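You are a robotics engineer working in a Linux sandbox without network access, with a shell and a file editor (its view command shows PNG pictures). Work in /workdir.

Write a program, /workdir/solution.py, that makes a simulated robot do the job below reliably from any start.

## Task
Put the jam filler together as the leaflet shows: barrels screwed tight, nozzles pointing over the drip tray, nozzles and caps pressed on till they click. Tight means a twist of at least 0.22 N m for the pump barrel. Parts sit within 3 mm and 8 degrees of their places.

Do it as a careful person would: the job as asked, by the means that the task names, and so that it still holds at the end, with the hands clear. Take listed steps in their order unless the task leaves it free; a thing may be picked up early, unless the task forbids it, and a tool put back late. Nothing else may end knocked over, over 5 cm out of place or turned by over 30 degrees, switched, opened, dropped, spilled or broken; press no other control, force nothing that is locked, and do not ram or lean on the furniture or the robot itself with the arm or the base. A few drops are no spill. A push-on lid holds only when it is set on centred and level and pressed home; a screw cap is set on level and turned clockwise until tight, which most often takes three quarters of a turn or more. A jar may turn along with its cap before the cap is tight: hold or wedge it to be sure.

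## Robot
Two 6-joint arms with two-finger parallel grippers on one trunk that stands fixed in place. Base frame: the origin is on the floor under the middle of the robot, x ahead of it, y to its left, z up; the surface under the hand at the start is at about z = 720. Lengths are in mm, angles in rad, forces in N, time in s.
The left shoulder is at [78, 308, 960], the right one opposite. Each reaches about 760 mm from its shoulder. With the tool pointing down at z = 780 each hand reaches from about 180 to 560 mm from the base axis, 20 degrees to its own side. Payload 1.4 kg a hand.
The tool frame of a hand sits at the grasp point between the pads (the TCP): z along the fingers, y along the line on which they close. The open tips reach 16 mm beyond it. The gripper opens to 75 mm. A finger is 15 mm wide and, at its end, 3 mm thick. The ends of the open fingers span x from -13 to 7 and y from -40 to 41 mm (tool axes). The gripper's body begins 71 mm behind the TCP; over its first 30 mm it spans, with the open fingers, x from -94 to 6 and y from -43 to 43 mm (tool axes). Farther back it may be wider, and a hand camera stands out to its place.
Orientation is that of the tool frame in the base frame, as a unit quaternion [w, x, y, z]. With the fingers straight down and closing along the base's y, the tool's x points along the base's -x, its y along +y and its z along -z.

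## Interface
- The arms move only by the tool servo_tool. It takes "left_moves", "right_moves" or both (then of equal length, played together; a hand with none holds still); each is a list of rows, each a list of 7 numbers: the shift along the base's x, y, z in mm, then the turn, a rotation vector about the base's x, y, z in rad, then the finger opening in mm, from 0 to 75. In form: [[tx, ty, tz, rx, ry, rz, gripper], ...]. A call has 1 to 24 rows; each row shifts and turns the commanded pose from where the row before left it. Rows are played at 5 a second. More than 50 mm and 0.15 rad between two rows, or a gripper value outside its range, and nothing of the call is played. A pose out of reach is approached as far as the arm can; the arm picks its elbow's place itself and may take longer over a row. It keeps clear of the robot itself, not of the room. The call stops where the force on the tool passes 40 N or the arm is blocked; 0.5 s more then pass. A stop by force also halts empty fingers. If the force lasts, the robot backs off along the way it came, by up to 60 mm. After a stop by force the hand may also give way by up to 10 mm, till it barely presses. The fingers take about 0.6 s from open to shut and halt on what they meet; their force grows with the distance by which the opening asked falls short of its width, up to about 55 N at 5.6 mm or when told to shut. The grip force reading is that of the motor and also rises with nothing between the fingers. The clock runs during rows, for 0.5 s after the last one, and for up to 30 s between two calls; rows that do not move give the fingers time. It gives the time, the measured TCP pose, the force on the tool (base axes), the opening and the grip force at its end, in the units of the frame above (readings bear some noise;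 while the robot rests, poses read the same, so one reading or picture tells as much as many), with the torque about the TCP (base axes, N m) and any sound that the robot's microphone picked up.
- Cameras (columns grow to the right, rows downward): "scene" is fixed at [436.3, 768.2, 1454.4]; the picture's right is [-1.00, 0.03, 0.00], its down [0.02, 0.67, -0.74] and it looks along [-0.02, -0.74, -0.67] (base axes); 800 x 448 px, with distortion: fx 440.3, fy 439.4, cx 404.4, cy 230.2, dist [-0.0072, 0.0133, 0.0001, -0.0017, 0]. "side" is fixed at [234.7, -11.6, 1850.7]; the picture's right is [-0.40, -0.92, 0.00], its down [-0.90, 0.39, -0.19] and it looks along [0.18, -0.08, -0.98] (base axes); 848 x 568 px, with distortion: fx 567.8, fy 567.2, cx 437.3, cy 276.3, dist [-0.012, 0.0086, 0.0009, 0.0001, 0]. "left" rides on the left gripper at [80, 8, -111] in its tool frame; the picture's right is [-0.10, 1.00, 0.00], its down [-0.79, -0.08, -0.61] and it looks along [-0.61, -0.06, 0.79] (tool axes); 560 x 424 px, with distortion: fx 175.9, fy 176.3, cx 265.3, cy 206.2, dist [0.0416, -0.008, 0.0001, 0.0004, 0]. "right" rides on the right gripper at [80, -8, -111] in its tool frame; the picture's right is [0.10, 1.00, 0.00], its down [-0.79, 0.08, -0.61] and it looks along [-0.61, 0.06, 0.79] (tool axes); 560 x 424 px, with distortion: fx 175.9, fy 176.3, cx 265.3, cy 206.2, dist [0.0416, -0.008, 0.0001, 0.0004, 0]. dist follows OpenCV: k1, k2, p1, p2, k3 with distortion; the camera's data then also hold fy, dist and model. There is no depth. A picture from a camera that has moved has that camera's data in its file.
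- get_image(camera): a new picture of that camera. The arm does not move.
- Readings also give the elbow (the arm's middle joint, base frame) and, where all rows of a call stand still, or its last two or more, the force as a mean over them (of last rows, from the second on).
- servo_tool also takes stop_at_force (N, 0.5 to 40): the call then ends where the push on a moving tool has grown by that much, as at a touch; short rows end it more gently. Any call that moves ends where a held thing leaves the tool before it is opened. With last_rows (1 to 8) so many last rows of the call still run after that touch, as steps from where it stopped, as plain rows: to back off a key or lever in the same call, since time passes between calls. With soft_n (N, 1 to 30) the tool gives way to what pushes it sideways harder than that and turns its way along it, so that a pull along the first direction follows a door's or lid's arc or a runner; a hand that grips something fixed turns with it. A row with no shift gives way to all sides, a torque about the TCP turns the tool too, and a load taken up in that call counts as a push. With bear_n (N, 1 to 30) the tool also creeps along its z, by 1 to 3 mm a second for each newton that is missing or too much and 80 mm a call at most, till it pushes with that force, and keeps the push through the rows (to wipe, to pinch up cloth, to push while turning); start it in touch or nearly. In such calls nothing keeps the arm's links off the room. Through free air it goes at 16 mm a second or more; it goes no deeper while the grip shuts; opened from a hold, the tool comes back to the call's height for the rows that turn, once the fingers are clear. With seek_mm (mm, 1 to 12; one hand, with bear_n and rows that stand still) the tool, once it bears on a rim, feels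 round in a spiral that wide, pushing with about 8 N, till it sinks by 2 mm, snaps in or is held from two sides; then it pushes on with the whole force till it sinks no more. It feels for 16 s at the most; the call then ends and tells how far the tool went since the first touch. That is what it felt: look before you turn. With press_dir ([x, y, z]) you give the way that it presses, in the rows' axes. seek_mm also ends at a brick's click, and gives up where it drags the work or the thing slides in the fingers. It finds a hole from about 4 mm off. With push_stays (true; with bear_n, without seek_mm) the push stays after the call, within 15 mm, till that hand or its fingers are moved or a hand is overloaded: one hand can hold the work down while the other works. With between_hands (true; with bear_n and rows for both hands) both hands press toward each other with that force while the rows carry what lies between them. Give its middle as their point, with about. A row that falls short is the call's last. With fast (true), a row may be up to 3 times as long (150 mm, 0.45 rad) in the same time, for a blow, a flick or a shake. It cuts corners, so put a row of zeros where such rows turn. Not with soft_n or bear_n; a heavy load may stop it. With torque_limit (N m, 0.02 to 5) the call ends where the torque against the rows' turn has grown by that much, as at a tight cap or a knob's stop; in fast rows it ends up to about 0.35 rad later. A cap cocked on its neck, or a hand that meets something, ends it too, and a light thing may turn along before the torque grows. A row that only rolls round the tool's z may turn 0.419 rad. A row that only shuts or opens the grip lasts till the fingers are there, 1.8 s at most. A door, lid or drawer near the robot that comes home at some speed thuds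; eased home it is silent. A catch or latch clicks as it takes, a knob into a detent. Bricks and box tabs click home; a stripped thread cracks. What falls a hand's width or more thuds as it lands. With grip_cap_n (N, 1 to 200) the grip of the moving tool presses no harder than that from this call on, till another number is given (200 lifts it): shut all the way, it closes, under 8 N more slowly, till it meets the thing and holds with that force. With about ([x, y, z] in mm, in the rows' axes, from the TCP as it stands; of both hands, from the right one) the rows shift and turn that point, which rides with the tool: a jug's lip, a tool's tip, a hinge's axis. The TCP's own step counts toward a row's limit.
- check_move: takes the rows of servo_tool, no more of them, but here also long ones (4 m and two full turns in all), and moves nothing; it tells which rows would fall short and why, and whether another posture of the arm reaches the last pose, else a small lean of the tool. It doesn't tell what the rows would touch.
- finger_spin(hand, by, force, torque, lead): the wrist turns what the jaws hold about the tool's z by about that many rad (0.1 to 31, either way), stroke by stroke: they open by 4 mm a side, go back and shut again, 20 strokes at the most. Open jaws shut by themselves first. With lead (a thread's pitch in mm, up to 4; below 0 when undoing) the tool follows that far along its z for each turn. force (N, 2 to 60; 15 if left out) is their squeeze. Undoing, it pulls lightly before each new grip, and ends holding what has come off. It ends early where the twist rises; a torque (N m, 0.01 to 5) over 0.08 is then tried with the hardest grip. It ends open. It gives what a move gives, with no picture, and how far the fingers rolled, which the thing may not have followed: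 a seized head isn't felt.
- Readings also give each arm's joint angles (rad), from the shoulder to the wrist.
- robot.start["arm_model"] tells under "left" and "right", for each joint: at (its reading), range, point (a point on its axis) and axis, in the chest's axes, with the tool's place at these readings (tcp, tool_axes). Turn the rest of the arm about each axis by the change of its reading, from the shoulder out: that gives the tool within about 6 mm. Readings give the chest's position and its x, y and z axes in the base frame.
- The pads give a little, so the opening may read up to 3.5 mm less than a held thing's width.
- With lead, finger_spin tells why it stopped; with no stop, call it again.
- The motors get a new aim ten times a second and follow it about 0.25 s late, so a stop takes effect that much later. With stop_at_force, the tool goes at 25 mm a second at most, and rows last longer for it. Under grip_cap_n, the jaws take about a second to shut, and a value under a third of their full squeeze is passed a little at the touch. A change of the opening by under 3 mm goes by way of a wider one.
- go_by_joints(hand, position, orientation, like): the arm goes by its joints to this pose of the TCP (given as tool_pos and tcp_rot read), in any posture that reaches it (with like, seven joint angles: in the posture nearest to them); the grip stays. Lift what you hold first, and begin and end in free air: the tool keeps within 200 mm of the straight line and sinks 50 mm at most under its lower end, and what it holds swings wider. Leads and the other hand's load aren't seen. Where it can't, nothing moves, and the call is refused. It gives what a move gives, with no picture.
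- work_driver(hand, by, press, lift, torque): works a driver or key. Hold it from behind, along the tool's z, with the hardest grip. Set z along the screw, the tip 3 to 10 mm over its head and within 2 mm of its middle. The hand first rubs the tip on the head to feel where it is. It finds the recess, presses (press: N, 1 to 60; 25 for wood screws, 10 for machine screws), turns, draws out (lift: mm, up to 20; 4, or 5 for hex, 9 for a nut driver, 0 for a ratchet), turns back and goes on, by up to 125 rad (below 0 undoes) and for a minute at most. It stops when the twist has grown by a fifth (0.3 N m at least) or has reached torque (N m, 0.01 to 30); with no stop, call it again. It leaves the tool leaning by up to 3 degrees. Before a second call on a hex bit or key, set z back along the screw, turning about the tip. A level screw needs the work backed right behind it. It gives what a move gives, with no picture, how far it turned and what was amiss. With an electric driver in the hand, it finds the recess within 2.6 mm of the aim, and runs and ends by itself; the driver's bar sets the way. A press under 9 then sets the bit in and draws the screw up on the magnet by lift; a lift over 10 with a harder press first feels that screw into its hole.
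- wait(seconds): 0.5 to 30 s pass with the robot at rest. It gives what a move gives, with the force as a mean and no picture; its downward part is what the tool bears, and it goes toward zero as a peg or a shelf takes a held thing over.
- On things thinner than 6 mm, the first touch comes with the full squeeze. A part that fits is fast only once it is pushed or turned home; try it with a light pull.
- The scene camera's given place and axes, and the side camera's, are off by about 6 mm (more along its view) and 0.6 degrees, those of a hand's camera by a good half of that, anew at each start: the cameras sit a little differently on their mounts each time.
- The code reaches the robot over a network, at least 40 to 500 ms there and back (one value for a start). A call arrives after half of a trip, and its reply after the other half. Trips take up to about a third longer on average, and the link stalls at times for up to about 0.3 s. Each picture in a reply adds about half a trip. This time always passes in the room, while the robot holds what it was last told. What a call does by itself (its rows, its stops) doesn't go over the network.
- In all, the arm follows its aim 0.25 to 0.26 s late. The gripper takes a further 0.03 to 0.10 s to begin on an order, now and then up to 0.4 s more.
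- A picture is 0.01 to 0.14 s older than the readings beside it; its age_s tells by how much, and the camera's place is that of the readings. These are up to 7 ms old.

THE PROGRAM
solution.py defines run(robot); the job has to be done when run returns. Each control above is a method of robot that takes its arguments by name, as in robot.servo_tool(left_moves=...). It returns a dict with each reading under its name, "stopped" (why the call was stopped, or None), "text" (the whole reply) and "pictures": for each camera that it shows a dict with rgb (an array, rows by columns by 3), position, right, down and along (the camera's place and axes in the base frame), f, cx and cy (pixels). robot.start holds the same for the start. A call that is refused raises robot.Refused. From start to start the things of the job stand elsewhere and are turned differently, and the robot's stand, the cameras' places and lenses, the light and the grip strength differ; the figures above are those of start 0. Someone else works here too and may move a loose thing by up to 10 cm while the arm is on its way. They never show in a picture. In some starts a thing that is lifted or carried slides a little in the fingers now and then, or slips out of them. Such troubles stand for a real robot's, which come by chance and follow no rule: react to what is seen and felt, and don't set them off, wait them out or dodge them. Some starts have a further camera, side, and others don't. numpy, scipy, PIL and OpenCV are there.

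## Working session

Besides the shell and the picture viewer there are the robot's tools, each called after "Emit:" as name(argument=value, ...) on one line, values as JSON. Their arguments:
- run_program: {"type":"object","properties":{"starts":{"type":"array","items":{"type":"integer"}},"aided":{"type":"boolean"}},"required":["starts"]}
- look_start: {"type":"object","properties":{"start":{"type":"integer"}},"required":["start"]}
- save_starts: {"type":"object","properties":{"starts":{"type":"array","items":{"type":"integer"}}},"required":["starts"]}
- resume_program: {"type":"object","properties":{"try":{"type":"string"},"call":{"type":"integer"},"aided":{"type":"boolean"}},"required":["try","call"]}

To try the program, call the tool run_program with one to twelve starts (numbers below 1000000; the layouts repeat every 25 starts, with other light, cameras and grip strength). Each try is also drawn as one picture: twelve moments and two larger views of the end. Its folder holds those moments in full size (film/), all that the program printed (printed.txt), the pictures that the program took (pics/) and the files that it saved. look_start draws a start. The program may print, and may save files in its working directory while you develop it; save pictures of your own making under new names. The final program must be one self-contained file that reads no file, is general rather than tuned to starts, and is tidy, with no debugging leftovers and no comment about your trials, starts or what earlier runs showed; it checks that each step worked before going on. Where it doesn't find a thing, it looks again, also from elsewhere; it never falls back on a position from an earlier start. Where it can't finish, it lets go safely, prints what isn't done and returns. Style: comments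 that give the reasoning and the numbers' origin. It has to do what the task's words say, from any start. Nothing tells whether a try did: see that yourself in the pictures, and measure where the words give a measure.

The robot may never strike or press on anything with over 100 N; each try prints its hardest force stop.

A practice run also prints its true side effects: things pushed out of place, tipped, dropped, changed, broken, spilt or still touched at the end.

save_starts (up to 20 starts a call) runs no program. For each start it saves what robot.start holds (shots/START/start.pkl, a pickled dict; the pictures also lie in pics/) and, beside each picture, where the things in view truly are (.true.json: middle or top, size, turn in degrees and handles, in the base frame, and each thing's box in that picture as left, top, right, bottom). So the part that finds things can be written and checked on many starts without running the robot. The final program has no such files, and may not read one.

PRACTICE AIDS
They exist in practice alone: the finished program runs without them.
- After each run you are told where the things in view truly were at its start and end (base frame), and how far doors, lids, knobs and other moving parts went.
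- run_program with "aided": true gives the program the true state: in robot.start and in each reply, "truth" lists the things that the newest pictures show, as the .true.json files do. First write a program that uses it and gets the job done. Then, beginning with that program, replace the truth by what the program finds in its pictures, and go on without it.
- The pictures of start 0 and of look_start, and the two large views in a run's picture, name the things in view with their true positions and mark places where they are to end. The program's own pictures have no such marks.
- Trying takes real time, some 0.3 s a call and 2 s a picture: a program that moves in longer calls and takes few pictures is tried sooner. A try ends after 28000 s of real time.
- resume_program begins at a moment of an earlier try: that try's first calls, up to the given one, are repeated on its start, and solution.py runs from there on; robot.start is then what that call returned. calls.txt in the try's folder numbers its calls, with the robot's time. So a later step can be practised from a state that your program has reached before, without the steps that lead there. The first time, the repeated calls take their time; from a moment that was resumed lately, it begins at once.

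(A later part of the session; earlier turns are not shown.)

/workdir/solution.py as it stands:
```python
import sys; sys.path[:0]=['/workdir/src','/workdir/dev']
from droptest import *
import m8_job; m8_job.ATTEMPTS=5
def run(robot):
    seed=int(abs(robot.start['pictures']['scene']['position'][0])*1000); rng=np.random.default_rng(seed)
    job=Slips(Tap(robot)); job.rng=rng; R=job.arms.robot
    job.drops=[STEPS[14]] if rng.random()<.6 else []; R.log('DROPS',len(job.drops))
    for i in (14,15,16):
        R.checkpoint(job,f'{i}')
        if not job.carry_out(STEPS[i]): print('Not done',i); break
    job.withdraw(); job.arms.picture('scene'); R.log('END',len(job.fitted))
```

Emit:
run_program(starts=[401,405,406,409,413,414,419,423], aided=true)

```text
start 401: the program ran to its end; ended at 965 s after 315 calls; force stops 0; side effects: none; picture: runs/036_start401/film.png
truly, at the start (base frame, mm): drip tray middle [369.0, -256.0, 729.0], turned -89.0 degrees; pump valve middle [589.0, 124.0, 730.0], turned 113.0 degrees; seal ring middle [600.0, 286.0, 724.0], turned 9.0 degrees; piston middle [529.0, 280.0, 769.0], turned -9.0 degrees; pump valve middle [338.0, 189.0, 730.0], turned 88.0 degrees; seal ring middle [463.0, 145.0, 724.0], turned 75.0 degrees; piston middle [669.0, 217.0, 769.0], turned -102.0 degrees; push bar middle [334.0, -38.0, 732.0], turned -83.0 degrees; jam hopper middle [650.0, -264.0, 787.0], turned -94.0 degrees; follower plate middle [455.0, -304.0, 750.0], turned -93.0 degrees; hopper lid middle [507.0, 412.0, 736.0], turned 106.0 degrees; pump barrel middle [440.0, 221.0, 755.0], turned -25.0 degrees; piston cap middle [534.0, 164.0, 731.0], turned 0.0 degrees; filling nozzle middle [552.0, -202.0, 747.0],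 turned -94.0 degrees; pump barrel middle [666.0, 122.0, 755.0], turned 154.0 degrees; piston cap middle [346.0, 103.0, 731.0], turned 73.0 degrees
truly, at the end (base frame, mm): drip tray middle [369.0, -256.0, 729.0], turned -89.0 degrees; pump valve middle [589.0, 124.0, 730.0], turned 113.0 degrees; seal ring middle [600.0, 286.0, 724.0], turned 9.0 degrees; piston middle [529.0, 280.0, 769.0], turned -9.0 degrees; pump valve middle [338.0, 189.0, 730.0], turned 88.0 degrees; seal ring middle [463.0, 145.0, 724.0], turned 75.0 degrees; piston middle [669.0, 217.0, 769.0], turned -102.0 degrees; push bar middle [334.0, -38.0, 732.0], turned -83.0 degrees; jam hopper middle [693.0, -188.0, 770.0], turned 6.0 degrees; follower plate middle [455.0, -304.0, 750.0], turned -93.0 degrees; hopper lid middle [507.0, 412.0, 736.0], turned 106.0 degrees; pump barrel middle [440.0, 221.0, 755.0], turned -25.0 degrees; piston cap middle [534.0, 164.0, 731.0], turned 0.0 degrees; filling nozzle middle [553.0, -202.0, 747.0], turned -94.0 degrees; pump barrel middle [666.0, 122.0, 755.0], turned 154.0 degrees; piston cap middle [346.0, 103.0, 731.0], turned 73.0 degrees
hopper: dropped
hopper: the hopper isn't to be seen
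hopper: the hopper isn't to be seen
hopper: the hopper isn't to be seen
hopper: the hopper isn't to be seen
Not done 14

start 405: the program ran to its end; ended at 267 s after 165 calls; force stops 0; side effects: none; picture: runs/036_start405/film.png
truly, at the start (base frame, mm): drip tray middle [309.0, -275.0, 729.0], turned -79.0 degrees; pump valve middle [311.0, -163.0, 730.0], turned -72.0 degrees; seal ring middle [404.0, 243.0, 724.0], turned -91.0 degrees; piston middle [492.0, 274.0, 769.0], turned -87.0 degrees; pump valve middle [365.0, 192.0, 730.0], turned 5.0 degrees; seal ring middle [306.0, 226.0, 724.0], turned -159.0 degrees; piston middle [544.0, 217.0, 769.0], turned 48.0 degrees; push bar middle [304.0, -52.0, 732.0], turned -88.0 degrees; jam hopper middle [580.0, -270.0, 787.0], turned -90.0 degrees; follower plate middle [407.0, -270.0, 750.0], turned -90.0 degrees; hopper lid middle [377.0, 369.0, 736.0], turned 81.0 degrees; pump barrel middle [680.0, 242.0, 755.0], turned 180.0 degrees; piston cap middle [429.0, 148.0, 731.0], turned -133.0 degrees; filling nozzle middle [478.0, -215.0, 747.0], turned -90.0 degrees; pump barrel middle [530.0, 128.0, 755.0], turned -8.0 degrees; piston cap middle [377.0, 122.0, 731.0], turned 131.0 degrees
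truly, at the end (base frame, mm): drip tray middle [309.0, -275.0, 729.0], turned -79.0 degrees; pump valve middle [311.0, -163.0, 730.0], turned -72.0 degrees; seal ring middle [404.0, 243.0, 724.0], turned -91.0 degrees; piston middle [492.0, 274.0, 769.0], turned -87.0 degrees; pump valve middle [365.0, 192.0, 730.0], turned 5.0 degrees; seal ring middle [306.0, 226.0, 724.0], turned -159.0 degrees; piston middle [544.0, 217.0, 769.0], turned 48.0 degrees; push bar middle [304.0, -52.0, 732.0], turned -88.0 degrees; jam hopper middle [538.0, -50.0, 824.0], turned -91.0 degrees; follower plate middle [536.0, -50.0, 841.0], turned -68.0 degrees; hopper lid middle [537.0, -49.0, 891.0], turned 28.0 degrees; pump barrel middle [680.0, 242.0, 755.0], turned 180.0 degrees; piston cap middle [429.0, 148.0, 731.0], turned -133.0 degrees; filling nozzle middle [478.0, -215.0, 747.0], turned -90.0 degrees; pump barrel middle [530.0, 128.0, 755.0], turned -8.0 degrees; piston cap middle [377.0, 122.0, 731.0], turned 131.0 degrees

start 406: the program ran to its end; ended at 301 s after 146 calls; force stops 0; side effects: none; picture: runs/036_start406/film.png
truly, at the start (base frame, mm): drip tray middle [404.0, -215.0, 729.0], turned 4.0 degrees; pump valve middle [404.0, 459.0, 730.0], turned -161.0 degrees; seal ring middle [572.0, 298.0, 724.0], turned -75.0 degrees; piston middle [497.0, 334.0, 769.0], turned 11.0 degrees; pump valve middle [260.0, 90.0, 730.0], turned -163.0 degrees; seal ring middle [332.0, 468.0, 724.0], turned 28.0 degrees; piston middle [617.0, 150.0, 769.0], turned -156.0 degrees; push bar middle [302.0, 150.0, 732.0], turned -90.0 degrees; jam hopper middle [580.0, -70.0, 787.0], turned -90.0 degrees; follower plate middle [362.0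, -63.0, 750.0], turned -95.0 degrees; hopper lid middle [513.0, 439.0, 736.0], turned -144.0 degrees; pump barrel middle [398.0, 308.0, 755.0], turned -76.0 degrees; piston cap middle [303.0, 31.0, 731.0], turned 60.0 degrees; filling nozzle middle [478.0, -15.0, 747.0], turned -90.0 degrees; pump barrel middle [286.0, 272.0, 755.0], turned -97.0 degrees; piston cap middle [377.0, -144.0, 731.0], turned -74.0 degrees
truly, at the end (base frame, mm): drip tray middle [404.0, -215.0, 729.0], turned 4.0 degrees; pump valve middle [404.0, 459.0, 730.0], turned -161.0 degrees; seal ring middle [572.0, 298.0, 724.0], turned -75.0 degrees; piston middle [497.0, 334.0, 769.0], turned 11.0 degrees; pump valve middle [260.0, 90.0, 730.0], turned -163.0 degrees; seal ring middle [332.0, 468.0, 724.0], turned 28.0 degrees; piston middle [617.0, 150.0, 769.0], turned -156.0 degrees; push bar middle [302.0, 150.0, 732.0], turned -90.0 degrees; jam hopper middle [634.0, -15.0, 771.0], turned -160.0 degrees; follower plate middle [362.0, -63.0, 750.0], turned -95.0 degrees; hopper lid middle [513.0, 439.0, 736.0], turned -144.0 degrees; pump barrel middle [398.0, 308.0, 755.0], turned -76.0 degrees; piston cap middle [303.0, 31.0, 731.0], turned 60.0 degrees; filling nozzle middle [479.0, -15.0, 747.0], turned -90.0 degrees; pump barrel middle [286.0, 272.0, 755.0], turned -97.0 degrees; piston cap middle [377.0, -144.0, 731.0], turned -74.0 degrees
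hopper: dropped
hopper: the hopper wasn't gripped as meant
hopper: the hopper wasn't gripped as meant
hopper: the hopper wasn't gripped as meant
hopper: the hopper wasn't gripped as meant
Not done 14

start 409: the program ran to its end; ended at 239 s after 101 calls; force stops 0; side effects: none; picture: runs/036_start409/film.png
truly, at the start (base frame, mm): drip tray middle [380.0, -310.0, 729.0], turned -30.0 degrees; pump valve middle [293.0, 374.0, 730.0], turned -30.0 degrees; seal ring middle [369.0, 374.0, 724.0], turned -29.0 degrees; piston middle [642.0, 126.0, 769.0], turned -123.0 degrees; pump valve middle [258.0, -12.0, 730.0], turned 130.0 degrees; seal ring middle [425.0, 244.0, 724.0], turned 46.0 degrees; piston middle [283.0, 439.0, 769.0], turned -37.0 degrees; push bar middle [305.0, 13.0, 732.0], turned -88.0 degrees; jam hopper middle [604.0, -178.0, 787.0], turned -87.0 degrees; follower plate middle [386.0, -127.0, 750.0], turned -105.0 degrees; hopper lid middle [501.0, 480.0, 736.0], turned -77.0 degrees; pump barrel middle [331.0, 240.0, 755.0], turned 2.0 degrees; piston cap middle [287.0, 147.0, 731.0], turned 22.0 degrees; filling nozzle middle [500.0, -127.0, 747.0], turned -87.0 degrees; pump barrel middle [522.0, 332.0, 755.0], turned -131.0 degrees; piston cap middle [296.0, -172.0, 731.0], turned -135.0 degrees
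truly, at the end (base frame, mm): drip tray middle [380.0, -310.0, 729.0], turned -30.0 degrees; pump valve middle [293.0, 374.0, 730.0], turned -30.0 degrees; seal ring middle [369.0, 374.0, 724.0], turned -29.0 degrees; piston middle [642.0, 126.0, 769.0], turned -123.0 degrees; pump valve middle [258.0, -12.0, 730.0], turned 130.0 degrees; seal ring middle [425.0, 244.0, 724.0], turned 46.0 degrees; piston middle [283.0, 439.0, 769.0], turned -37.0 degrees; push bar middle [305.0, 13.0, 732.0], turned -88.0 degrees; jam hopper middle [633.0, 16.0, 767.0], turned -55.0 degrees; follower plate middle [386.0, -127.0, 750.0], turned -105.0 degrees; hopper lid middle [501.0, 480.0, 736.0], turned -77.0 degrees; pump barrel middle [331.0, 240.0, 755.0], turned 2.0 degrees; piston cap middle [287.0, 147.0, 731.0], turned 22.0 degrees; filling nozzle middle [500.0, -128.0, 747.0], turned -87.0 degrees; pump barrel middle [522.0, 332.0, 755.0], turned -131.0 degrees; piston cap middle [296.0, -172.0, 731.0], turned -135.0 degrees
hopper: dropped
hopper: there is no way to get the hopper to its place
hopper: there is no way to get the hopper to its place
hopper: there is no way to get the hopper to its place
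hopper: there is no way to get the hopper to its place
Not done 14

start 413: the program ran to its end; ended at 390 s after 154 calls; force stops 0; side effects: none; picture: runs/036_start413/film.png
truly, at the start (base frame, mm): drip tray middle [317.0, -274.0, 729.0], turned -53.0 degrees; pump valve middle [432.0, 66.0, 730.0], turned 125.0 degrees; seal ring middle [316.0, 132.0, 724.0], turned -151.0 degrees; piston middle [621.0, -186.0, 769.0], turned 154.0 degrees; pump valve middle [551.0, 122.0, 730.0], turned -4.0 degrees; seal ring middle [626.0, 61.0, 724.0], turned -85.0 degrees; piston middle [554.0, 184.0, 769.0], turned 10.0 degrees; push bar middle [301.0, -73.0, 732.0], turned -98.0 degrees; jam hopper middle [580.0, -320.0, 787.0], turned -90.0 degrees; follower plate middle [377.0, -464.0, 750.0], turned -17.0 degrees; hopper lid middle [447.0, 251.0, 736.0], turned 169.0 degrees; pump barrel middle [287.0, 209.0, 755.0], turned -85.0 degrees; piston cap middle [514.0, 61.0, 731.0], turned 112.0 degrees; filling nozzle middle [478.0, -265.0, 747.0], turned -90.0 degrees; pump barrel middle [602.0, 308.0, 755.0], turned 176.0 degrees; piston cap middle [409.0, -271.0, 731.0], turned 165.0 degrees
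truly, at the end (base frame, mm): drip tray middle [317.0, -274.0, 729.0], turned -53.0 degrees; pump valve middle [432.0, 66.0, 730.0], turned 125.0 degrees; seal ring middle [316.0, 132.0, 724.0], turned -151.0 degrees; piston middle [621.0, -186.0, 769.0], turned 154.0 degrees; pump valve middle [551.0, 122.0, 730.0], turned -4.0 degrees; seal ring middle [626.0, 61.0, 724.0], turned -85.0 degrees; piston middle [554.0, 184.0, 769.0], turned 10.0 degrees; push bar middle [301.0, -73.0, 732.0], turned -98.0 degrees; jam hopper middle [391.0, 433.0, 766.0], turned 26.0 degrees; follower plate middle [377.0, -464.0, 750.0], turned -17.0 degrees; hopper lid middle [447.0, 251.0, 736.0], turned 169.0 degrees; pump barrel middle [287.0, 209.0, 755.0], turned -85.0 degrees; piston cap middle [514.0, 61.0, 731.0], turned 112.0 degrees; filling nozzle middle [478.0, -261.0, 747.0], turned -98.0 degrees; pump barrel middle [602.0, 308.0, 755.0], turned 176.0 degrees; piston cap middle [409.0, -271.0, 731.0], turned 165.0 degrees
hopper: dropped
hopper: the hopper isn't where it was
hopper: the hopper isn't where it was
hopper: the hopper isn't where it was
hopper: the hopper isn't where it was
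Not done 14

start 414: the program ran to its end; ended at 424 s after 241 calls; force stops 0; side effects: none; picture: runs/036_start414/film.png
truly, at the start (base frame, mm): drip tray middle [449.0, -236.0, 729.0], turned -15.0 degrees; pump valve middle [458.0, 354.0, 730.0], turned -165.0 degrees; seal ring middle [310.0, 482.0, 724.0], turned 24.0 degrees; piston middle [635.0, 133.0, 769.0], turned -94.0 degrees; pump valve middle [296.0, 240.0, 730.0], turned -79.0 degrees; seal ring middle [402.0, 362.0, 724.0], turned -96.0 degrees; piston middle [637.0, 260.0, 769.0], turned -62.0 degrees; push bar middle [298.0, 121.0, 732.0], turned -77.0 degrees; jam hopper middle [601.0, -81.0, 787.0], turned -83.0 degrees; follower plate middle [371.0, -77.0, 750.0], turned -85.0 degrees; hopper lid middle [550.0, 604.0, 736.0], turned 176.0 degrees; pump barrel middle [349.0, 295.0, 755.0], turned 179.0 degrees; piston cap middle [457.0, 494.0, 731.0], turned -14.0 degrees; filling nozzle middle [493.0, -39.0, 747.0], turned -83.0 degrees; pump barrel middle [587.0, 452.0, 755.0], turned 136.0 degrees; piston cap middle [357.0, 6.0, 731.0], turned -171.0 degrees
truly, at the end (base frame, mm): drip tray middle [449.0, -236.0, 729.0], turned -15.0 degrees; pump valve middle [458.0, 354.0, 730.0], turned -165.0 degrees; seal ring middle [310.0, 482.0, 724.0], turned 24.0 degrees; piston middle [635.0, 133.0, 769.0], turned -94.0 degrees; pump valve middle [296.0, 240.0, 730.0], turned -79.0 degrees; seal ring middle [402.0, 362.0, 724.0], turned -96.0 degrees; piston middle [637.0, 260.0, 769.0], turned -62.0 degrees; push bar middle [298.0, 121.0, 732.0], turned -77.0 degrees; jam hopper middle [537.0, 150.0, 824.0], turned -166.0 degrees; follower plate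 middle [539.0, 151.0, 841.0], turned -57.0 degrees; hopper lid middle [538.0, 150.0, 891.0], turned 123.0 degrees; pump barrel middle [349.0, 295.0, 755.0], turned 179.0 degrees; piston cap middle [457.0, 494.0, 731.0], turned -14.0 degrees; filling nozzle middle [494.0, -40.0, 747.0], turned -83.0 degrees; pump barrel middle [587.0, 452.0, 755.0], turned 136.0 degrees; piston cap middle [357.0, 6.0, 731.0], turned -171.0 degrees
hopper: dropped
follower: the follower slipped out of the fingers

start 419: the program ran to its end; ended at 269 s after 112 calls; force stops 0; side effects: none; picture: runs/036_start419/film.png
truly, at the start (base frame, mm): drip tray middle [473.0, -378.0, 729.0], turned 20.0 degrees; pump valve middle [373.0, -147.0, 730.0], turned 78.0 degrees; seal ring middle [331.0, 155.0, 724.0], turned 106.0 degrees; piston middle [595.0, 230.0, 769.0], turned 6.0 degrees; pump valve middle [625.0, 60.0, 730.0], turned 26.0 degrees; seal ring middle [418.0, 187.0, 724.0], turned -85.0 degrees; piston middle [292.0, 257.0, 769.0], turned -63.0 degrees; push bar middle [284.0, -54.0, 732.0], turned 111.0 degrees; jam hopper middle [594.0, -208.0, 787.0], turned -91.0 degrees; follower plate middle [336.0, -236.0, 750.0], turned -70.0 degrees; hopper lid middle [543.0, 431.0, 736.0], turned -16.0 degrees; pump barrel middle [515.0, 208.0, 755.0], turned 40.0 degrees; piston cap middle [416.0, 432.0, 731.0], turned 109.0 degrees; filling nozzle middle [494.0, -151.0, 747.0], turned -91.0 degrees; pump barrel middle [396.0, 311.0, 755.0], turned 3.0 degrees; piston cap middle [343.0, -321.0, 731.0], turned 36.0 degrees
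truly, at the end (base frame, mm): drip tray middle [473.0, -378.0, 729.0], turned 20.0 degrees; pump valve middle [373.0, -147.0, 730.0], turned 78.0 degrees; seal ring middle [331.0, 155.0, 724.0], turned 106.0 degrees; piston middle [595.0, 230.0, 769.0], turned 6.0 degrees; pump valve middle [618.0, 80.0, 730.0], turned 32.0 degrees; seal ring middle [418.0, 187.0, 724.0], turned -85.0 degrees; piston middle [292.0, 257.0, 769.0], turned -63.0 degrees; push bar middle [284.0, -54.0, 732.0], turned 111.0 degrees; jam hopper middle [622.0, 3.0, 766.0], turned 146.0 degrees; follower plate middle [336.0, -236.0, 750.0], turned -70.0 degrees; hopper lid middle [543.0, 431.0, 736.0], turned -16.0 degrees; pump barrel middle [515.0, 208.0, 755.0], turned 40.0 degrees; piston cap middle [416.0, 432.0, 731.0], turned 109.0 degrees; filling nozzle middle [494.0, -151.0, 747.0], turned -93.0 degrees; pump barrel middle [396.0, 311.0, 755.0], turned 3.0 degrees; piston cap middle [343.0, -321.0, 731.0], turned 36.0 degrees
hopper: dropped
hopper: there is no way to get the hopper to its place
hopper: there is no way to get the hopper to its place
hopper: there is no way to get the hopper to its place
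hopper: there is no way to get the hopper to its place
Not done 14

start 423: the program ran to its end; ended at 929 s after 331 calls; force stops 0; side effects: none; picture: runs/036_start423/film.png
truly, at the start (base frame, mm): drip tray middle [312.0, -208.0, 729.0], turned -91.0 degrees; pump valve middle [358.0, 203.0, 730.0], turned 137.0 degrees; seal ring middle [580.0, 190.0, 724.0], turned -179.0 degrees; piston middle [506.0, 146.0, 769.0], turned -164.0 degrees; pump valve middle [648.0, 209.0, 730.0], turned -89.0 degrees; seal ring middle [297.0, 164.0, 724.0], turned -178.0 degrees; piston middle [647.0, 64.0, 769.0], turned 166.0 degrees; push bar middle [283.0, 34.0, 732.0], turned -89.0 degrees; jam hopper middle [601.0, -261.0, 787.0], turned -95.0 degrees; follower plate middle [398.0, -185.0, 750.0], turned -95.0 degrees; hopper lid middle [392.0, 421.0, 736.0], turned -166.0 degrees; pump barrel middle [293.0, 243.0, 755.0], turned -25.0 degrees; piston cap middle [630.0, -85.0, 731.0], turned -64.0 degrees; filling nozzle middle [504.0, -198.0, 747.0], turned -95.0 degrees; pump barrel middle [602.0, 332.0, 755.0], turned -97.0 degrees; piston cap middle [371.0, -363.0, 731.0], turned 114.0 degrees
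truly, at the end (base frame, mm): drip tray middle [312.0, -208.0, 729.0], turned -91.0 degrees; pump valve middle [358.0, 203.0, 730.0], turned 137.0 degrees; seal ring middle [580.0, 190.0, 724.0], turned -179.0 degrees; piston middle [506.0, 146.0, 769.0], turned -164.0 degrees; pump valve middle [648.0, 209.0, 730.0], turned -89.0 degrees; seal ring middle [297.0, 164.0, 724.0], turned -178.0 degrees; piston middle [647.0, 64.0, 769.0], turned 166.0 degrees; push bar middle [283.0, 34.0, 732.0], turned -89.0 degrees; jam hopper middle [664.0, -172.0, 767.0], turned -121.0 degrees; follower plate middle [398.0, -185.0, 750.0], turned -95.0 degrees; hopper lid middle [392.0, 421.0, 736.0], turned -166.0 degrees; pump barrel middle [293.0, 243.0, 755.0], turned -25.0 degrees; piston cap middle [630.0, -85.0, 731.0], turned -64.0 degrees; filling nozzle middle [505.0, -198.0, 747.0], turned -95.0 degrees; pump barrel middle [602.0, 332.0, 755.0], turned -97.0 degrees; piston cap middle [371.0, -363.0, 731.0], turned 114.0 degrees
hopper: dropped
hopper: the hopper isn't to be seen
hopper: the hopper isn't to be seen
hopper: the hopper isn't to be seen
hopper: the hopper isn't to be seen
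Not done 14
```

```bash
cd /workdir; cp built035.py solution.py; for s in 401 423 413 406 409 419; do echo "== $s"; awk '/DROPPED/{f=1} f' runs/036_start$s/log.txt | grep -v "vantage\|valve\|mount\|find \|trace\|     \. " | cut -c1-170 | head -$([ $s = 401 -o $s = 423 ] && echo 22 || echo 17); done
```

```text
== 401
38 DROPPED hopper [582.  -23.5 932.3]
38 TROUBLE dropped [([607.0, -125.0, 824.0], [765.0, 884.0], 1)]
52    enter hopper 279/0.25 lean 0 [589.8 -43.3 826.6] 
52    enter hopper 273/0.15 lean 0 [ 654.1 -257.4  787.5] 
52    suspects hopper [[434.0, -90.0, 765.0], [434.0, -42.0, 765.0], [434.0, -129.0, 765.0], [386.0, -60.0, 765.0], [425.0, -105.0, 769.0]]
56    close hopper fallen 0.25 standing [0.26]
61    close hopper fallen 0.14 standing [0.23]
65    close hopper fallen 0.19 standing [0.26]
70    close hopper fallen 0.29 standing [0.23]
86    enter hopper 635/0.27 lean 0 [589.8 -43.3 826.1] 
86    enter hopper 629/0.22 lean 1 [ 653.5 -256.5  787.2] 
86    suspects hopper [[572.0, -189.0, 765.0], [440.0, -189.0, 769.0], [284.0, 0.0, 765.0], [584.0, -264.0, 765.0], [536.0, -240.0, 769.0]]
92    close hopper fallen 0.24 standing [0.19]
96    close hopper fallen 0.31 standing [0.24]
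101    close hopper fallen 0.26 standing [0.24]
106    close hopper fallen 0.30 standing [0.22]
106 TROUBLE (surveyed) [([607.0, -125.0, 824.0], [765.0, 883.0], 0)]
106 TROUBLE the hopper isn't to be seen [([607.0, -125.0, 824.0], [765.0, 883.0], 0)]
117    enter hopper 274/0.26 lean 1 [589.2 -42.1 824.6] 
117    enter hopper 234/0.11 lean 1 [ 652.7 -256.7  785.8] 
117    suspects hopper [[395.0, -92.0, 765.0], [244.0, -215.0, 779.0], [329.0, -35.0, 765.0], [326.0, -266.0, 765.0], [302.0, -23.0, 779.0]]
121    close hopper fallen 0.36 standing [0.27]
== 423
36 DROPPED hopper [525.5   3.1 930.7]
36 TROUBLE dropped [([665.0, -196.0, 771.0], [696.0, 846.0], 76)]
49    enter hopper 200/0.23 lean 1 [528.5   1.4 821.6] 
49    enter hopper 218/0.22 lean 1 [ 591.5 -260.9  786.5] 
49    suspects hopper [[605.0, 8.0, 765.0], [605.0, 32.0, 765.0], [566.0, -4.0, 769.0], [344.0, 5.0, 765.0], [323.0, 14.0, 765.0]]
59    close hopper fallen 0.26 standing [0.17]
69    close hopper fallen 0.27 standing [0.18]
79    close hopper fallen 0.24 standing [0.2]
84    close hopper fallen 0.26 standing [0.22]
100    enter hopper 1080/0.22 lean 1 [528.3   1.3 821.6] 
100    enter hopper 612/0.18 lean 1 [ 591.4 -260.9  786.7] 
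100    suspects hopper [[539.0, -145.0, 769.0], [512.0, -145.0, 769.0], [341.0, -46.0, 769.0], [524.0, -133.0, 769.0], [539.0, -166.0, 769.0]]
104    close hopper fallen 0.27 standing [0.2]
109    close hopper fallen 0.27 standing [0.21]
113    close hopper fallen 0.30 standing [0.22]
118    close hopper fallen 0.27 standing [0.21]
118 TROUBLE (surveyed) [([664.0, -172.0, 767.0], [681.0, 852.0], 55)]
118 TROUBLE the hopper isn't to be seen [([664.0, -172.0, 767.0], [681.0, 852.0], 55)]
129    enter hopper 226/0.20 lean 2 [528.7   3.8 824.4] 
129    enter hopper 171/0.12 lean 1 [ 592.6 -260.4  787. ] 
129    suspects hopper [[299.0, -221.0, 765.0], [320.0, 181.0, 769.0], [512.0, -260.0, 769.0], [377.0, 349.0, 779.0], [320.0, -167.0, 765.0]]
134    close hopper fallen 0.35 standing [0.24]
== 413
38 DROPPED hopper [ 543.3 -226.3  939. ]
38 TROUBLE dropped [([567.0, -267.0, 893.0], [830.0, 956.0], 4)]
39    heard thud
50    enter hopper 245/0.19 lean 1 [536.1 -98.7 824.6] 
50    enter hopper 177/0.10 lean 0 [ 578.  -318.7  786.3] 
50    suspects hopper [[465.0, -305.0, 765.0], [453.0, -323.0, 769.0], [360.0, -134.0, 765.0], [360.0, -98.0, 765.0], [360.0, -116.0, 765.0]]
54    close hopper fallen 0.58 standing [0.25]
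54    enter hopper 283/0.90 lean 96 [ 463.1 -305.3  770.9] d[ 0.9 -0.7] z-19 tilt96
54 TROUBLE (surveyed) [([464.0, -306.0, 771.0], [701.0, 841.0], 96)]
54 ### 14 hopper right tilt 270 cost 12.1 at [ 516.  -279.9  776.7] lean 96 STOP [381.1 330.5 765. ] lean 90
61     home 2 [[-0.9, 0.4, -0.6]] [ 0.6  1.1 -2.6] q3 1.07
63     home 1 [[0.4, 0.9, 0.3]] [ 1.   1.8 -2.4] q3 1.10
72     home 2 [[0.0, 0.5, 1.1]] [2.2 3.  3.3] q3 0.99
77   put down t169 off[ 11.5 437.1] z46.6 lean[-49.3  29.1] part 71/0.54 filler 0.00/0 L0 F[-1.7, -2.0, 2.8] w32.0  | d[ 3.9 -0.9] z-13 tilt89
80   LOW hopper part 71/0.07 filler 0.00/0 L0 refined 0.18 [12.  19.5] 
80 TROUBLE the hopper isn't where it was [([386.0, 429.0, 766.0], [715.0, 818.0], 86)]
93    enter hopper 130/0.21 lean 1 [535.8 -99.8 824.6] 
== 406
41 DROPPED hopper [562.6 149.9 941.2]
41 TROUBLE dropped [([634.0, -15.0, 771.0], [701.0, 840.0], 95)]
53    enter hopper 167/0.27 lean 1 [531.  149.5 825.1] 
53    enter hopper 109/0.15 lean 0 [574.3 -70.6 787. ] 
53    suspects hopper [[649.0, -54.0, 765.0], [631.0, -21.0, 765.0], [346.0, 210.0, 765.0], [346.0, 168.0, 765.0], [646.0, -33.0, 769.0]]
60    close hopper fallen 0.42 standing [0.2]
60    enter hopper 241/0.57 lean 89 [648.  -53.6 765.2] 
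60 TROUBLE (surveyed) [([634.0, -15.0, 771.0], [701.0, 840.0], 95)]
60 ### 14 hopper right tilt 280 cost 8.3 at [ 670.5 -108.1  764.5] lean 89 STOP [ 531.1 -389.5  765. ] lean 90
66     home 1 [[0.3, 1.8, -1.4]] [ 0.3  1.4 -1.2] q3 1.04
68     home 1 [[0.3, 0.2, 0.5]] [ 0.5  1.5 -0.7] q3 1.04
70 TROUBLE the hopper wasn't gripped as meant [([634.0, -15.0, 771.0], [701.0, 840.0], 95)]
84 TROUBLE (surveyed) [([634.0, -15.0, 771.0], [701.0, 840.0], 95)]
84 ### 14 hopper right tilt 290 cost 8.6 at [ 671.2 -107.8  764.2] lean 89 STOP [ 449.5 -411.1  765. ] lean 90
89     home 1 [[2.9, -0.5, -0.4]] [ 2.3 -0.4 -0.4] q3 1.08
91     home 1 [[0.1, -0.6, -0.7]] [ 2.3 -0.8 -1. ] q3 1.07
93 TROUBLE the hopper wasn't gripped as meant [([634.0, -15.0, 771.0], [701.0, 840.0], 95)]
== 409
39 DROPPED hopper [528.1  73.7 946.8]
39 TROUBLE dropped [([614.0, 37.0, 767.0], [681.0, 853.0], 57)]
54    enter hopper 216/0.20 lean 0 [532.   46.9 824.8] 
54    enter hopper 163/0.17 lean 1 [ 600.  -182.2  787.6] 
54    suspects hopper [[629.0, 14.0, 769.0], [356.0, 59.0, 765.0], [335.0, 23.0, 765.0], [335.0, 50.0, 765.0], [368.0, -100.0, 765.0]]
61    close hopper fallen 0.43 standing [0.25]
61    enter hopper 266/0.64 lean 54 [629.2  14.2 767.5] d[3.8 1.8] z-26 tilt55
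61 TROUBLE (surveyed) [([633.0, 16.0, 767.0], [694.0, 839.0], 55)]
61 TROUBLE there is no way to get the hopper to its place [([633.0, 16.0, 767.0], [694.0, 839.0], 55)]
74 TROUBLE (surveyed) [([633.0, 16.0, 767.0], [694.0, 839.0], 55)]
74 TROUBLE there is no way to get the hopper to its place [([633.0, 16.0, 767.0], [694.0, 839.0], 55)]
85 TROUBLE (surveyed) [([633.0, 16.0, 767.0], [694.0, 839.0], 55)]
85 TROUBLE there is no way to get the hopper to its place [([633.0, 16.0, 767.0], [694.0, 839.0], 55)]
96 TROUBLE (surveyed) [([633.0, 16.0, 767.0], [694.0, 839.0], 55)]
96 TROUBLE there is no way to get the hopper to its place [([633.0, 16.0, 767.0], [694.0, 839.0], 55)]
101 END 0
== 419
40 DROPPED hopper [525.3 -15.3 930.7]
40 TROUBLE dropped [([605.0, -125.0, 772.0], [692.0, 853.0], 46)]
56    enter hopper 197/0.22 lean 1 [533.2  -0.3 824.3] 
56    enter hopper 166/0.12 lean 0 [ 590.3 -208.2  786.7] 
56    suspects hopper [[620.0, 1.0, 765.0], [641.0, 37.0, 765.0], [488.0, -107.0, 769.0], [605.0, 19.0, 769.0], [419.0, -131.0, 765.0]]
66    close hopper fallen 0.38 standing [0.21]
66    enter hopper 263/0.57 lean 91 [618.6   3.9 764.8] d[ 3.4 -0.9] z-10 tilt90
74 TROUBLE (surveyed) [([622.0, 3.0, 766.0], [710.0, 822.0], 90)]
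74 TROUBLE there is no way to get the hopper to its place [([622.0, 3.0, 766.0], [710.0, 822.0], 90)]
85 TROUBLE (surveyed) [([622.0, 3.0, 766.0], [710.0, 822.0], 90)]
85 TROUBLE there is no way to get the hopper to its place [([622.0, 3.0, 766.0], [710.0, 822.0], 90)]
97 TROUBLE (surveyed) [([622.0, 3.0, 766.0], [710.0, 822.0], 90)]
97 TROUBLE there is no way to get the hopper to its place [([622.0, 3.0, 766.0], [710.0, 822.0], 90)]
108 TROUBLE (surveyed) [([622.0, 3.0, 766.0], [710.0, 822.0], 90)]
108 TROUBLE there is no way to get the hopper to its place [([622.0, 3.0, 766.0], [710.0, 822.0], 90)]
112 END 0
```

```bash
cd /workdir; python - <<'EOF'
import cv2,numpy as np
ims=[cv2.imread(f'runs/036_start{s}/film.png') for s in (423,409,419,413)]
print([i.shape for i in ims])
out=[]
for im in ims:
    a=im[600:1000,:1280]; a=np.clip(a*(100/a[a>0].mean()),0,255).astype(np.uint8); out.append(a)
cv2.imwrite('/tmp/a.png',np.vstack(out))
EOF
awk '/DROPPED/{f=1} f' runs/036_start413/log.txt | grep -v "vantage\|valve\|mount\|find \|trace\|     \. " | cut -c1-170 | tail -n +16 | head -30; sed -n 145,330p src/m5_plan.py
```

```text
[(1000, 1280, 3), (1000, 1280, 3), (1000, 1280, 3), (1000, 1280, 3)]
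80 TROUBLE the hopper isn't where it was [([386.0, 429.0, 766.0], [715.0, 818.0], 86)]
93    enter hopper 130/0.21 lean 1 [535.8 -99.8 824.6] 
93    enter hopper 116/0.19 lean 1 [ 578.3 -318.5  786.5] 
93    suspects hopper [[389.0, 438.0, 765.0], [356.0, 456.0, 765.0], [371.0, 444.0, 769.0], [383.0, 456.0, 765.0], [359.0, 426.0, 769.0]]
98    close hopper fallen 0.40 standing [0.22]
98    enter hopper 289/0.50 lean 90 [386.7 434.5 764.6] d[ 4.3 -1.5] z-14 tilt84
98 TROUBLE (surveyed) [([391.0, 433.0, 766.0], [706.0, 825.0], 84)]
98 ### 14 hopper left tilt 60 cost 2.5 at [434.7 400.2 764.5] lean 90 
101   LOW hopper part 66/0.45 filler 0.00/0 L1 refined 0.31 [-3.   1.5] d[ 7.9 -2.3] z-14 tilt84
102    gone? None hopper 54/0.24 0.31 d[ 5.2 -1.3] z-14 tilt84
104     home 1 [[1.9, 1.5, -0.1]] [ 1.5  1.2 -0.1] q3 2.34
105    no match left
105   LOW hopper part 0/0.00 filler 0.00/0 L9 refined 0.26 [-3.  -4.5] d[ 5.4 -0.5] z-14 tilt84
105 TROUBLE the hopper isn't where it was [([391.0, 433.0, 766.0], [706.0, 825.0], 84)]
117    enter hopper 110/0.22 lean 1 [ 535.9 -100.3  824. ] 
117    enter hopper 69/0.18 lean 0 [ 578.2 -318.2  787.1] 
117    suspects hopper [[389.0, 436.0, 765.0], [356.0, 454.0, 765.0], [359.0, 427.0, 769.0], [368.0, 445.0, 769.0], [386.0, 451.0, 765.0]]
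122    close hopper fallen 0.40 standing [0.24]
122    enter hopper 290/0.49 lean 89 [385.5 435.5 766.1] d[ 5.5 -2.5] z-14 tilt84
122 TROUBLE (surveyed) [([391.0, 433.0, 766.0], [706.0, 825.0], 84)]
122 ### 14 hopper left tilt 55 cost 2.7 at [433.5 401.2 765.5] lean 89 
127     home 1 [[1.9, 0.9, -0.8]] [ 1.4  0.8 -0.7] q3 2.22
128   LOW hopper part 96/0.32 filler 0.00/0 L0 refined 0.28 [-1.5 -1.5] d[ 7.7 -3.1] z-14 tilt84
128 TROUBLE the hopper isn't where it was [([391.0, 433.0, 766.0], [706.0, 825.0], 84)]
141    enter hopper 112/0.20 lean 0 [ 535.4 -100.4  823.6] 
141    enter hopper 68/0.18 lean 1 [ 577.6 -318.6  787.3] 
141    suspects hopper [[353.0, 456.0, 765.0], [359.0, 426.0, 769.0], [428.0, 264.0, 765.0], [458.0, 261.0, 765.0], [341.0, 444.0, 765.0]]
146    close hopper fallen 0.39 standing [0.14]
146    enter hopper 255/0.52 lean 89 [355.1 458.7 766.2] 
146 TROUBLE (surveyed) [([391.0, 433.0, 766.0], [706.0, 825.0], 84)]
def twins(kind):
    """The turns about its axis that leave a part as it was."""
    return turn(2, np.linspace(0, 2 * np.pi, 48 if kind in ROUND else 1 if kind == "nozzle" else 2, endpoint=False))


class Site:
    """A pose of a part with the way out from it, and what it costs a hand to hold the part there:
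    for each grip and each of the part's twins, more near the joints' limits, and inf within spare of them.
    A part is never held quite as planned, so once it is in the hand, the margins are let off by slack (mm)."""

    def __init__(self, world, hand, part, pose, rise, ways, slack=0.0, spare=0.02):
        self.world, self.hand, self.part, self.ways, self.slack = world, hand, part, ways, slack
        self.middle, self.known = apply(pose, part.shape.ball[0]), {}
        lifts = shift(np.linspace(0, rise, 3)[:, None, None] * np.array([way_out(part, pose, g) for g in ways]))
        self.poses = lifts[:, :, None] @ pose @ twins(part.kind) @ np.array([g.pose for g in ways])[:, None]
        body, heights = body_balls(hand), self.poses[0, :, :, 2]
        able = (heights[..., :3] @ body[:, :3].T + heights[..., 3:] - body[:, 3]).min(-1) > TABLE - slack
        self.q, self.costs = np.zeros((3, *able.shape, 6)), np.full(able.shape, np.inf)
        if able.any():
            self.q[:, able], room = world.joints_for(hand, self.poses[:, able])
            room, q = room.min(0), self.q[0, able]
            # With the wrist far aside, the joints turn more than the tool.
            room = np.minimum(room, room * np.sin(q[:, 4]))
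            self.costs[able] = np.where(room > spare - slack / 100, 3 * np.clip(1 - room / 0.3, 0, None) ** 2
                                        + 0.15 * q[:, 5] ** 2 + 0.5 * (q[:, 4] - np.pi / 2) ** 2
                                        + 6 * np.clip(0.85 - q[:, 2], 0, None) ** 2, np.inf)

    def rate_view(self, blindness):
        """An upright tool sees and presses better than a leaning one. And add so much cost for the share of
        the way down on which the hand's camera can't see the part."""
        able = np.isfinite(self.costs)
        eyes = apply(self.poses[:, able], body_balls(self.hand)[-1:, :3]).reshape(-1, 3)
        others = [t for t in self.world.things if t not in (self.part, self.part.holder) and t.kind != "room"]
        self.costs[able] += (lean_of(self.poses[0, able] @ DOWN) ** 2
                             + blindness * self.world.hidden(self.middle, eyes, others).reshape(3, -1).mean(0))
        return self

    def best(self, i, opening):
        """The cost of grip i with what is in the way counted in, and the twin that gives it."""
        costs, able = self.costs[i].copy(), np.isfinite(self.costs[i])
        if able.any() and (i, opening) not in self.known:
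            gap = clearance(self.world, self.hand, self.poses[:, i, able].reshape(-1, 4, 4),
                            self.q[:, i, able].reshape(-1, 6), opening, self.part).reshape(3, -1).min(0)
            costs[able] += np.where(gap > -self.slack, 4 * np.clip(1 - gap / 9, 0, None) ** 2, np.inf)
            self.known[i, opening] = costs.min(), twins(self.part.kind)[costs.argmin()]
        return self.known.get((i, opening), (np.inf, None))


# A plan: which hand holds the part how, as which of its twins it is taken up, and where on the table
# it is put down to be gripped anew (None: it goes straight to its place).
Plan = namedtuple("Plan", "cost hand grip take stop", defaults=(np.inf, None, None, None, None))


def best_leg(takes, gives, failed):
    """The cheapest way for one hand to get the part from its site among takes to that among gives.
    Setting down counts more than taking up, and what is like the plans that failed is shunned."""
    tries, best = [], Plan()
    for take, give in zip(takes, gives):
        for i, grip in enumerate(take.ways):
            own = sum(0.3 + 1.2 * (abs(p.grip.tilt - grip.tilt) < 0.05) for p in failed if p.hand == take.hand)
            tries.append((own + take.costs[i].min() + 1.5 * give.costs[i].min(), own, i, grip, take, give))
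    for least, own, i, grip, take, give in sorted(tries, key=lambda t: t[0]):
        if least >= best.cost:
            break
        cost, twin = take.best(i, grip.opening)
        if cost < best.cost:
            cost += own + 1.5 * give.best(i, grip.release)[0]
        if cost < best.cost:
            best = Plan(cost, take.hand, grip, twin)
    return best


def uprights(kind, heading):
    """The attitudes in which a part can be let go so that it stands. A nozzle can't. A valve is too low
    for the tool to turn it all the way up, but it tips only at 58 degrees, and so rights itself from 35."""
    leaning = [turn(2, a) @ turn(0, 0.6) for a in np.arange(12) * np.pi / 6]
    return [] if kind == "nozzle" else [turn(2, heading)] + leaning * (kind == "valve")


def stops(world, part, hand, attitude, count):
    """Poses in which the part, turned like that, could be put on the table, the handiest first."""
    pose, others = laid(part.kind, attitude), [t for t in world.things if t is not part and t.holder not in HANDS]
    edge = 330 if lean_of(attitude) > 0.2 else 300      # what lies may roll, and the table ends at 245
    places = grid(np.arange(edge, 520, 30), np.arange(-420, 500, 30), TABLE).reshape(-1, 3)
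    reach = norm(apply(pose, part.shape.corners)[:, :2]).max() + 20
    room = gaps(world, places[:, None] + np.array([4, 15, 40])[:, None] * UP, np.full(3, reach), others)
    cost = norm(places[:, :2] - (380, 220 * SIDE[hand])) + 0.3 * norm(places - world.pose(part)[:3, 3]) - 6 * room
    kept = []
    for place in places[[i for i in np.argsort(cost) if room[i] > 0]]:
        if len(kept) < count and all(norm(place - other) > 50 for other in kept):
            kept.append(place)
    return [shift(place) @ pose for place in kept]


def plan_for(world, part, goal, rise, failed, slack=0.0):
    """The plan for the part's next leg to the goal, which it enters from rise above. Where no grip suits both ends,
    it is first stood on a handy spot; where none suits that either, it is first laid there on its side."""
    fallen = bool(lean_of(world.pose(part)) > 0.2)
    ways = grips(part.kind, fallen or slack > 0)
    if fallen and slack:        # hard by the table or other things, the fingers may come less wide and less deep
        ways = ways + [g._replace(pose=g.pose @ shift(0, 0, -2.5), opening=g.release + 2) for g in ways]

    def sites(pose, rise=50, blindness=3, **margins):
        return [Site(world, hand, part, pose, rise, ways, **margins).rate_view(blindness) for hand in HANDS]

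    @lru_cache
    def handy(lying):
        attitudes = sideways(part.kind, 12) if lying else uprights(part.kind, yaw_of(goal))
        return [(stop, sites(stop)) for hand in HANDS for attitude in attitudes
                for stop in stops(world, part, hand, attitude, 2 if lean_of(attitude) < 0.2 else 1)]

    def onward(takes, failed, may_lie):
        best = best_leg(takes, end, failed)
        for lying in (False, True)[:1 + may_lie]:
            for stop, gives in handy(lying) if best.cost > DEAR - 3 * len(failed) * fallen else ():
                first = best_leg(takes, gives, failed)
                if first.cost + 4 < best.cost:
                    rest = 4 + (onward(gives, (), False) if lying else best_leg(gives, end, ())).cost
                    best = min(best, first._replace(cost=first.cost + rest, stop=stop), key=lambda p: p.cost)
        return best

    # A part taken as it lies may sit some 4 degrees otherwise in the fingers than was planned.
    end = sites(goal, rise, blindness=0, spare=0.08 if fallen and not slack else 0.02)
    plan = onward(sites(world.pose(part), slack=slack), failed, fallen)
    return plan if plan.hand or slack else plan_for(world, part, goal, rise, failed, 4.0)


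def stroke_plan(world, hand, barrel, pose):
    """How this hand can best turn a barrel that has this pose: the merit, the grip, and the headings at which
    a stroke begins and ends. Long strokes are best, by an upright tool, and not at the arm's full stretch."""
    ways, best = grips("barrel"), (-np.inf, None, 0, 0)
    site = Site(world, hand, barrel, pose, 12, ways)
    headings = wrap(yaw_of(twins("barrel")))
    order = np.argsort(headings)
    for i, grip in enumerate(ways):
        free = site.costs[i] < 2.4
        if free.any():
            free[free] = clearance(world, hand, site.poses[0, i, free], site.q[0, i, free], grip.opening, barrel) > 3
        for able, bonus in ((free, 0), (free & (site.q[:, i, :, 2].min(0) > 0.68), 1.2)):
            for run in np.split(order, np.flatnonzero(~able[order])):
                run = headings[run[able[run]]]
                if len(run) > 3:
                    middle, half = (run[0] + run[-1]) / 2, min((run[-1] - run[0]) / 2, 1.2)
                    merit = bonus + 2 * half - abs(grip.tilt)
                    best = max(best, (merit, grip, middle + half, middle - half), key=lambda b: b[0])
    return best


def within_reach(world, hand, pose, spare=0.15):
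    """The joints for this pose, drawn back toward the shoulder as far as is needed, and kept off their ends."""
    back = (shoulder(hand) - pose[:3, 3]) * (1, 1, 0)
    q, room = world.joints_for(hand, shift(np.arange(0, 240, 4)[:, None] * back / norm(back)) @ pose)
    return q[np.argmax(np.minimum(room, spare) - 1e-4 * np.arange(len(room)))].clip(JOINT_LOW + 0.02, JOINT_HIGH - 0.02)


def route(world, hand, goal, opening, part=None):
    """Joint angles at the corners of a way to the goal: up, across and down. It crosses above the tallest
    loose part, since one may have been moved, and higher where that clears the filler better."""
    ends = world.tool(hand), goal
    first, last = world.joints[hand], world.joints_for(hand, goal)[0].clip(JOINT_LOW + 0.005, JOINT_HIGH - 0.005)
    below = np.vstack([finger_balls(round(opening))[:, :3], body_balls(hand)[-1:, :3] + (18, 0, 18)]
                      + ([apply(part.pose, part.shape.corners)] if part else []))
    hang = max(p[2, 3] - apply(p, below)[:, 2].min() for p in ends)
    near = norm(ends[0][:2, 3] - goal[:2, 3]) < 40
    best = (-np.inf, None)
    for floor in ([0] if near else []) + [110, 140, 170, 200, 230, 260]:
        tops = [within_reach(world, hand, shift(0, 0, TABLE + floor + hang - p[2, 3]) @ p)
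                if p[2, 3] < TABLE + floor + hang else q for p, q in zip(ends, (first, last))]
        corners = np.array([first, *tops, last])
        q = np.vstack([np.linspace(a, b, int(np.abs(b - a).max() / 0.035) + 2) for a, b in zip(corners, corners[1:])])
        poses = world.pose_at(hand, q)
        gap = clearance(world, hand, poses, q, opening, part, part is not None)
        # The ends are as they are; away from them the arm is to keep more and more distance.
        away = np.minimum(*(norm(poses[:, :3, 3] - p[:3, 3]) / 4 + g for p, g in zip(ends, gap[[0, -1]])))
        merit = (gap - np.minimum(away, 20)).min()
        if merit > best[0] + 1:
            best = merit, corners
        if merit > -3:
            break
    return best[1]


def overhead(world, hand, pose, load):
    """The pose, raised as far as that keeps the arm clearer of everything and it still reaches."""
    rises = np.arange(0, 140, 20)
    q = np.array([within_reach(world, hand, shift(0, 0, rise) @ pose) for rise in rises])
```

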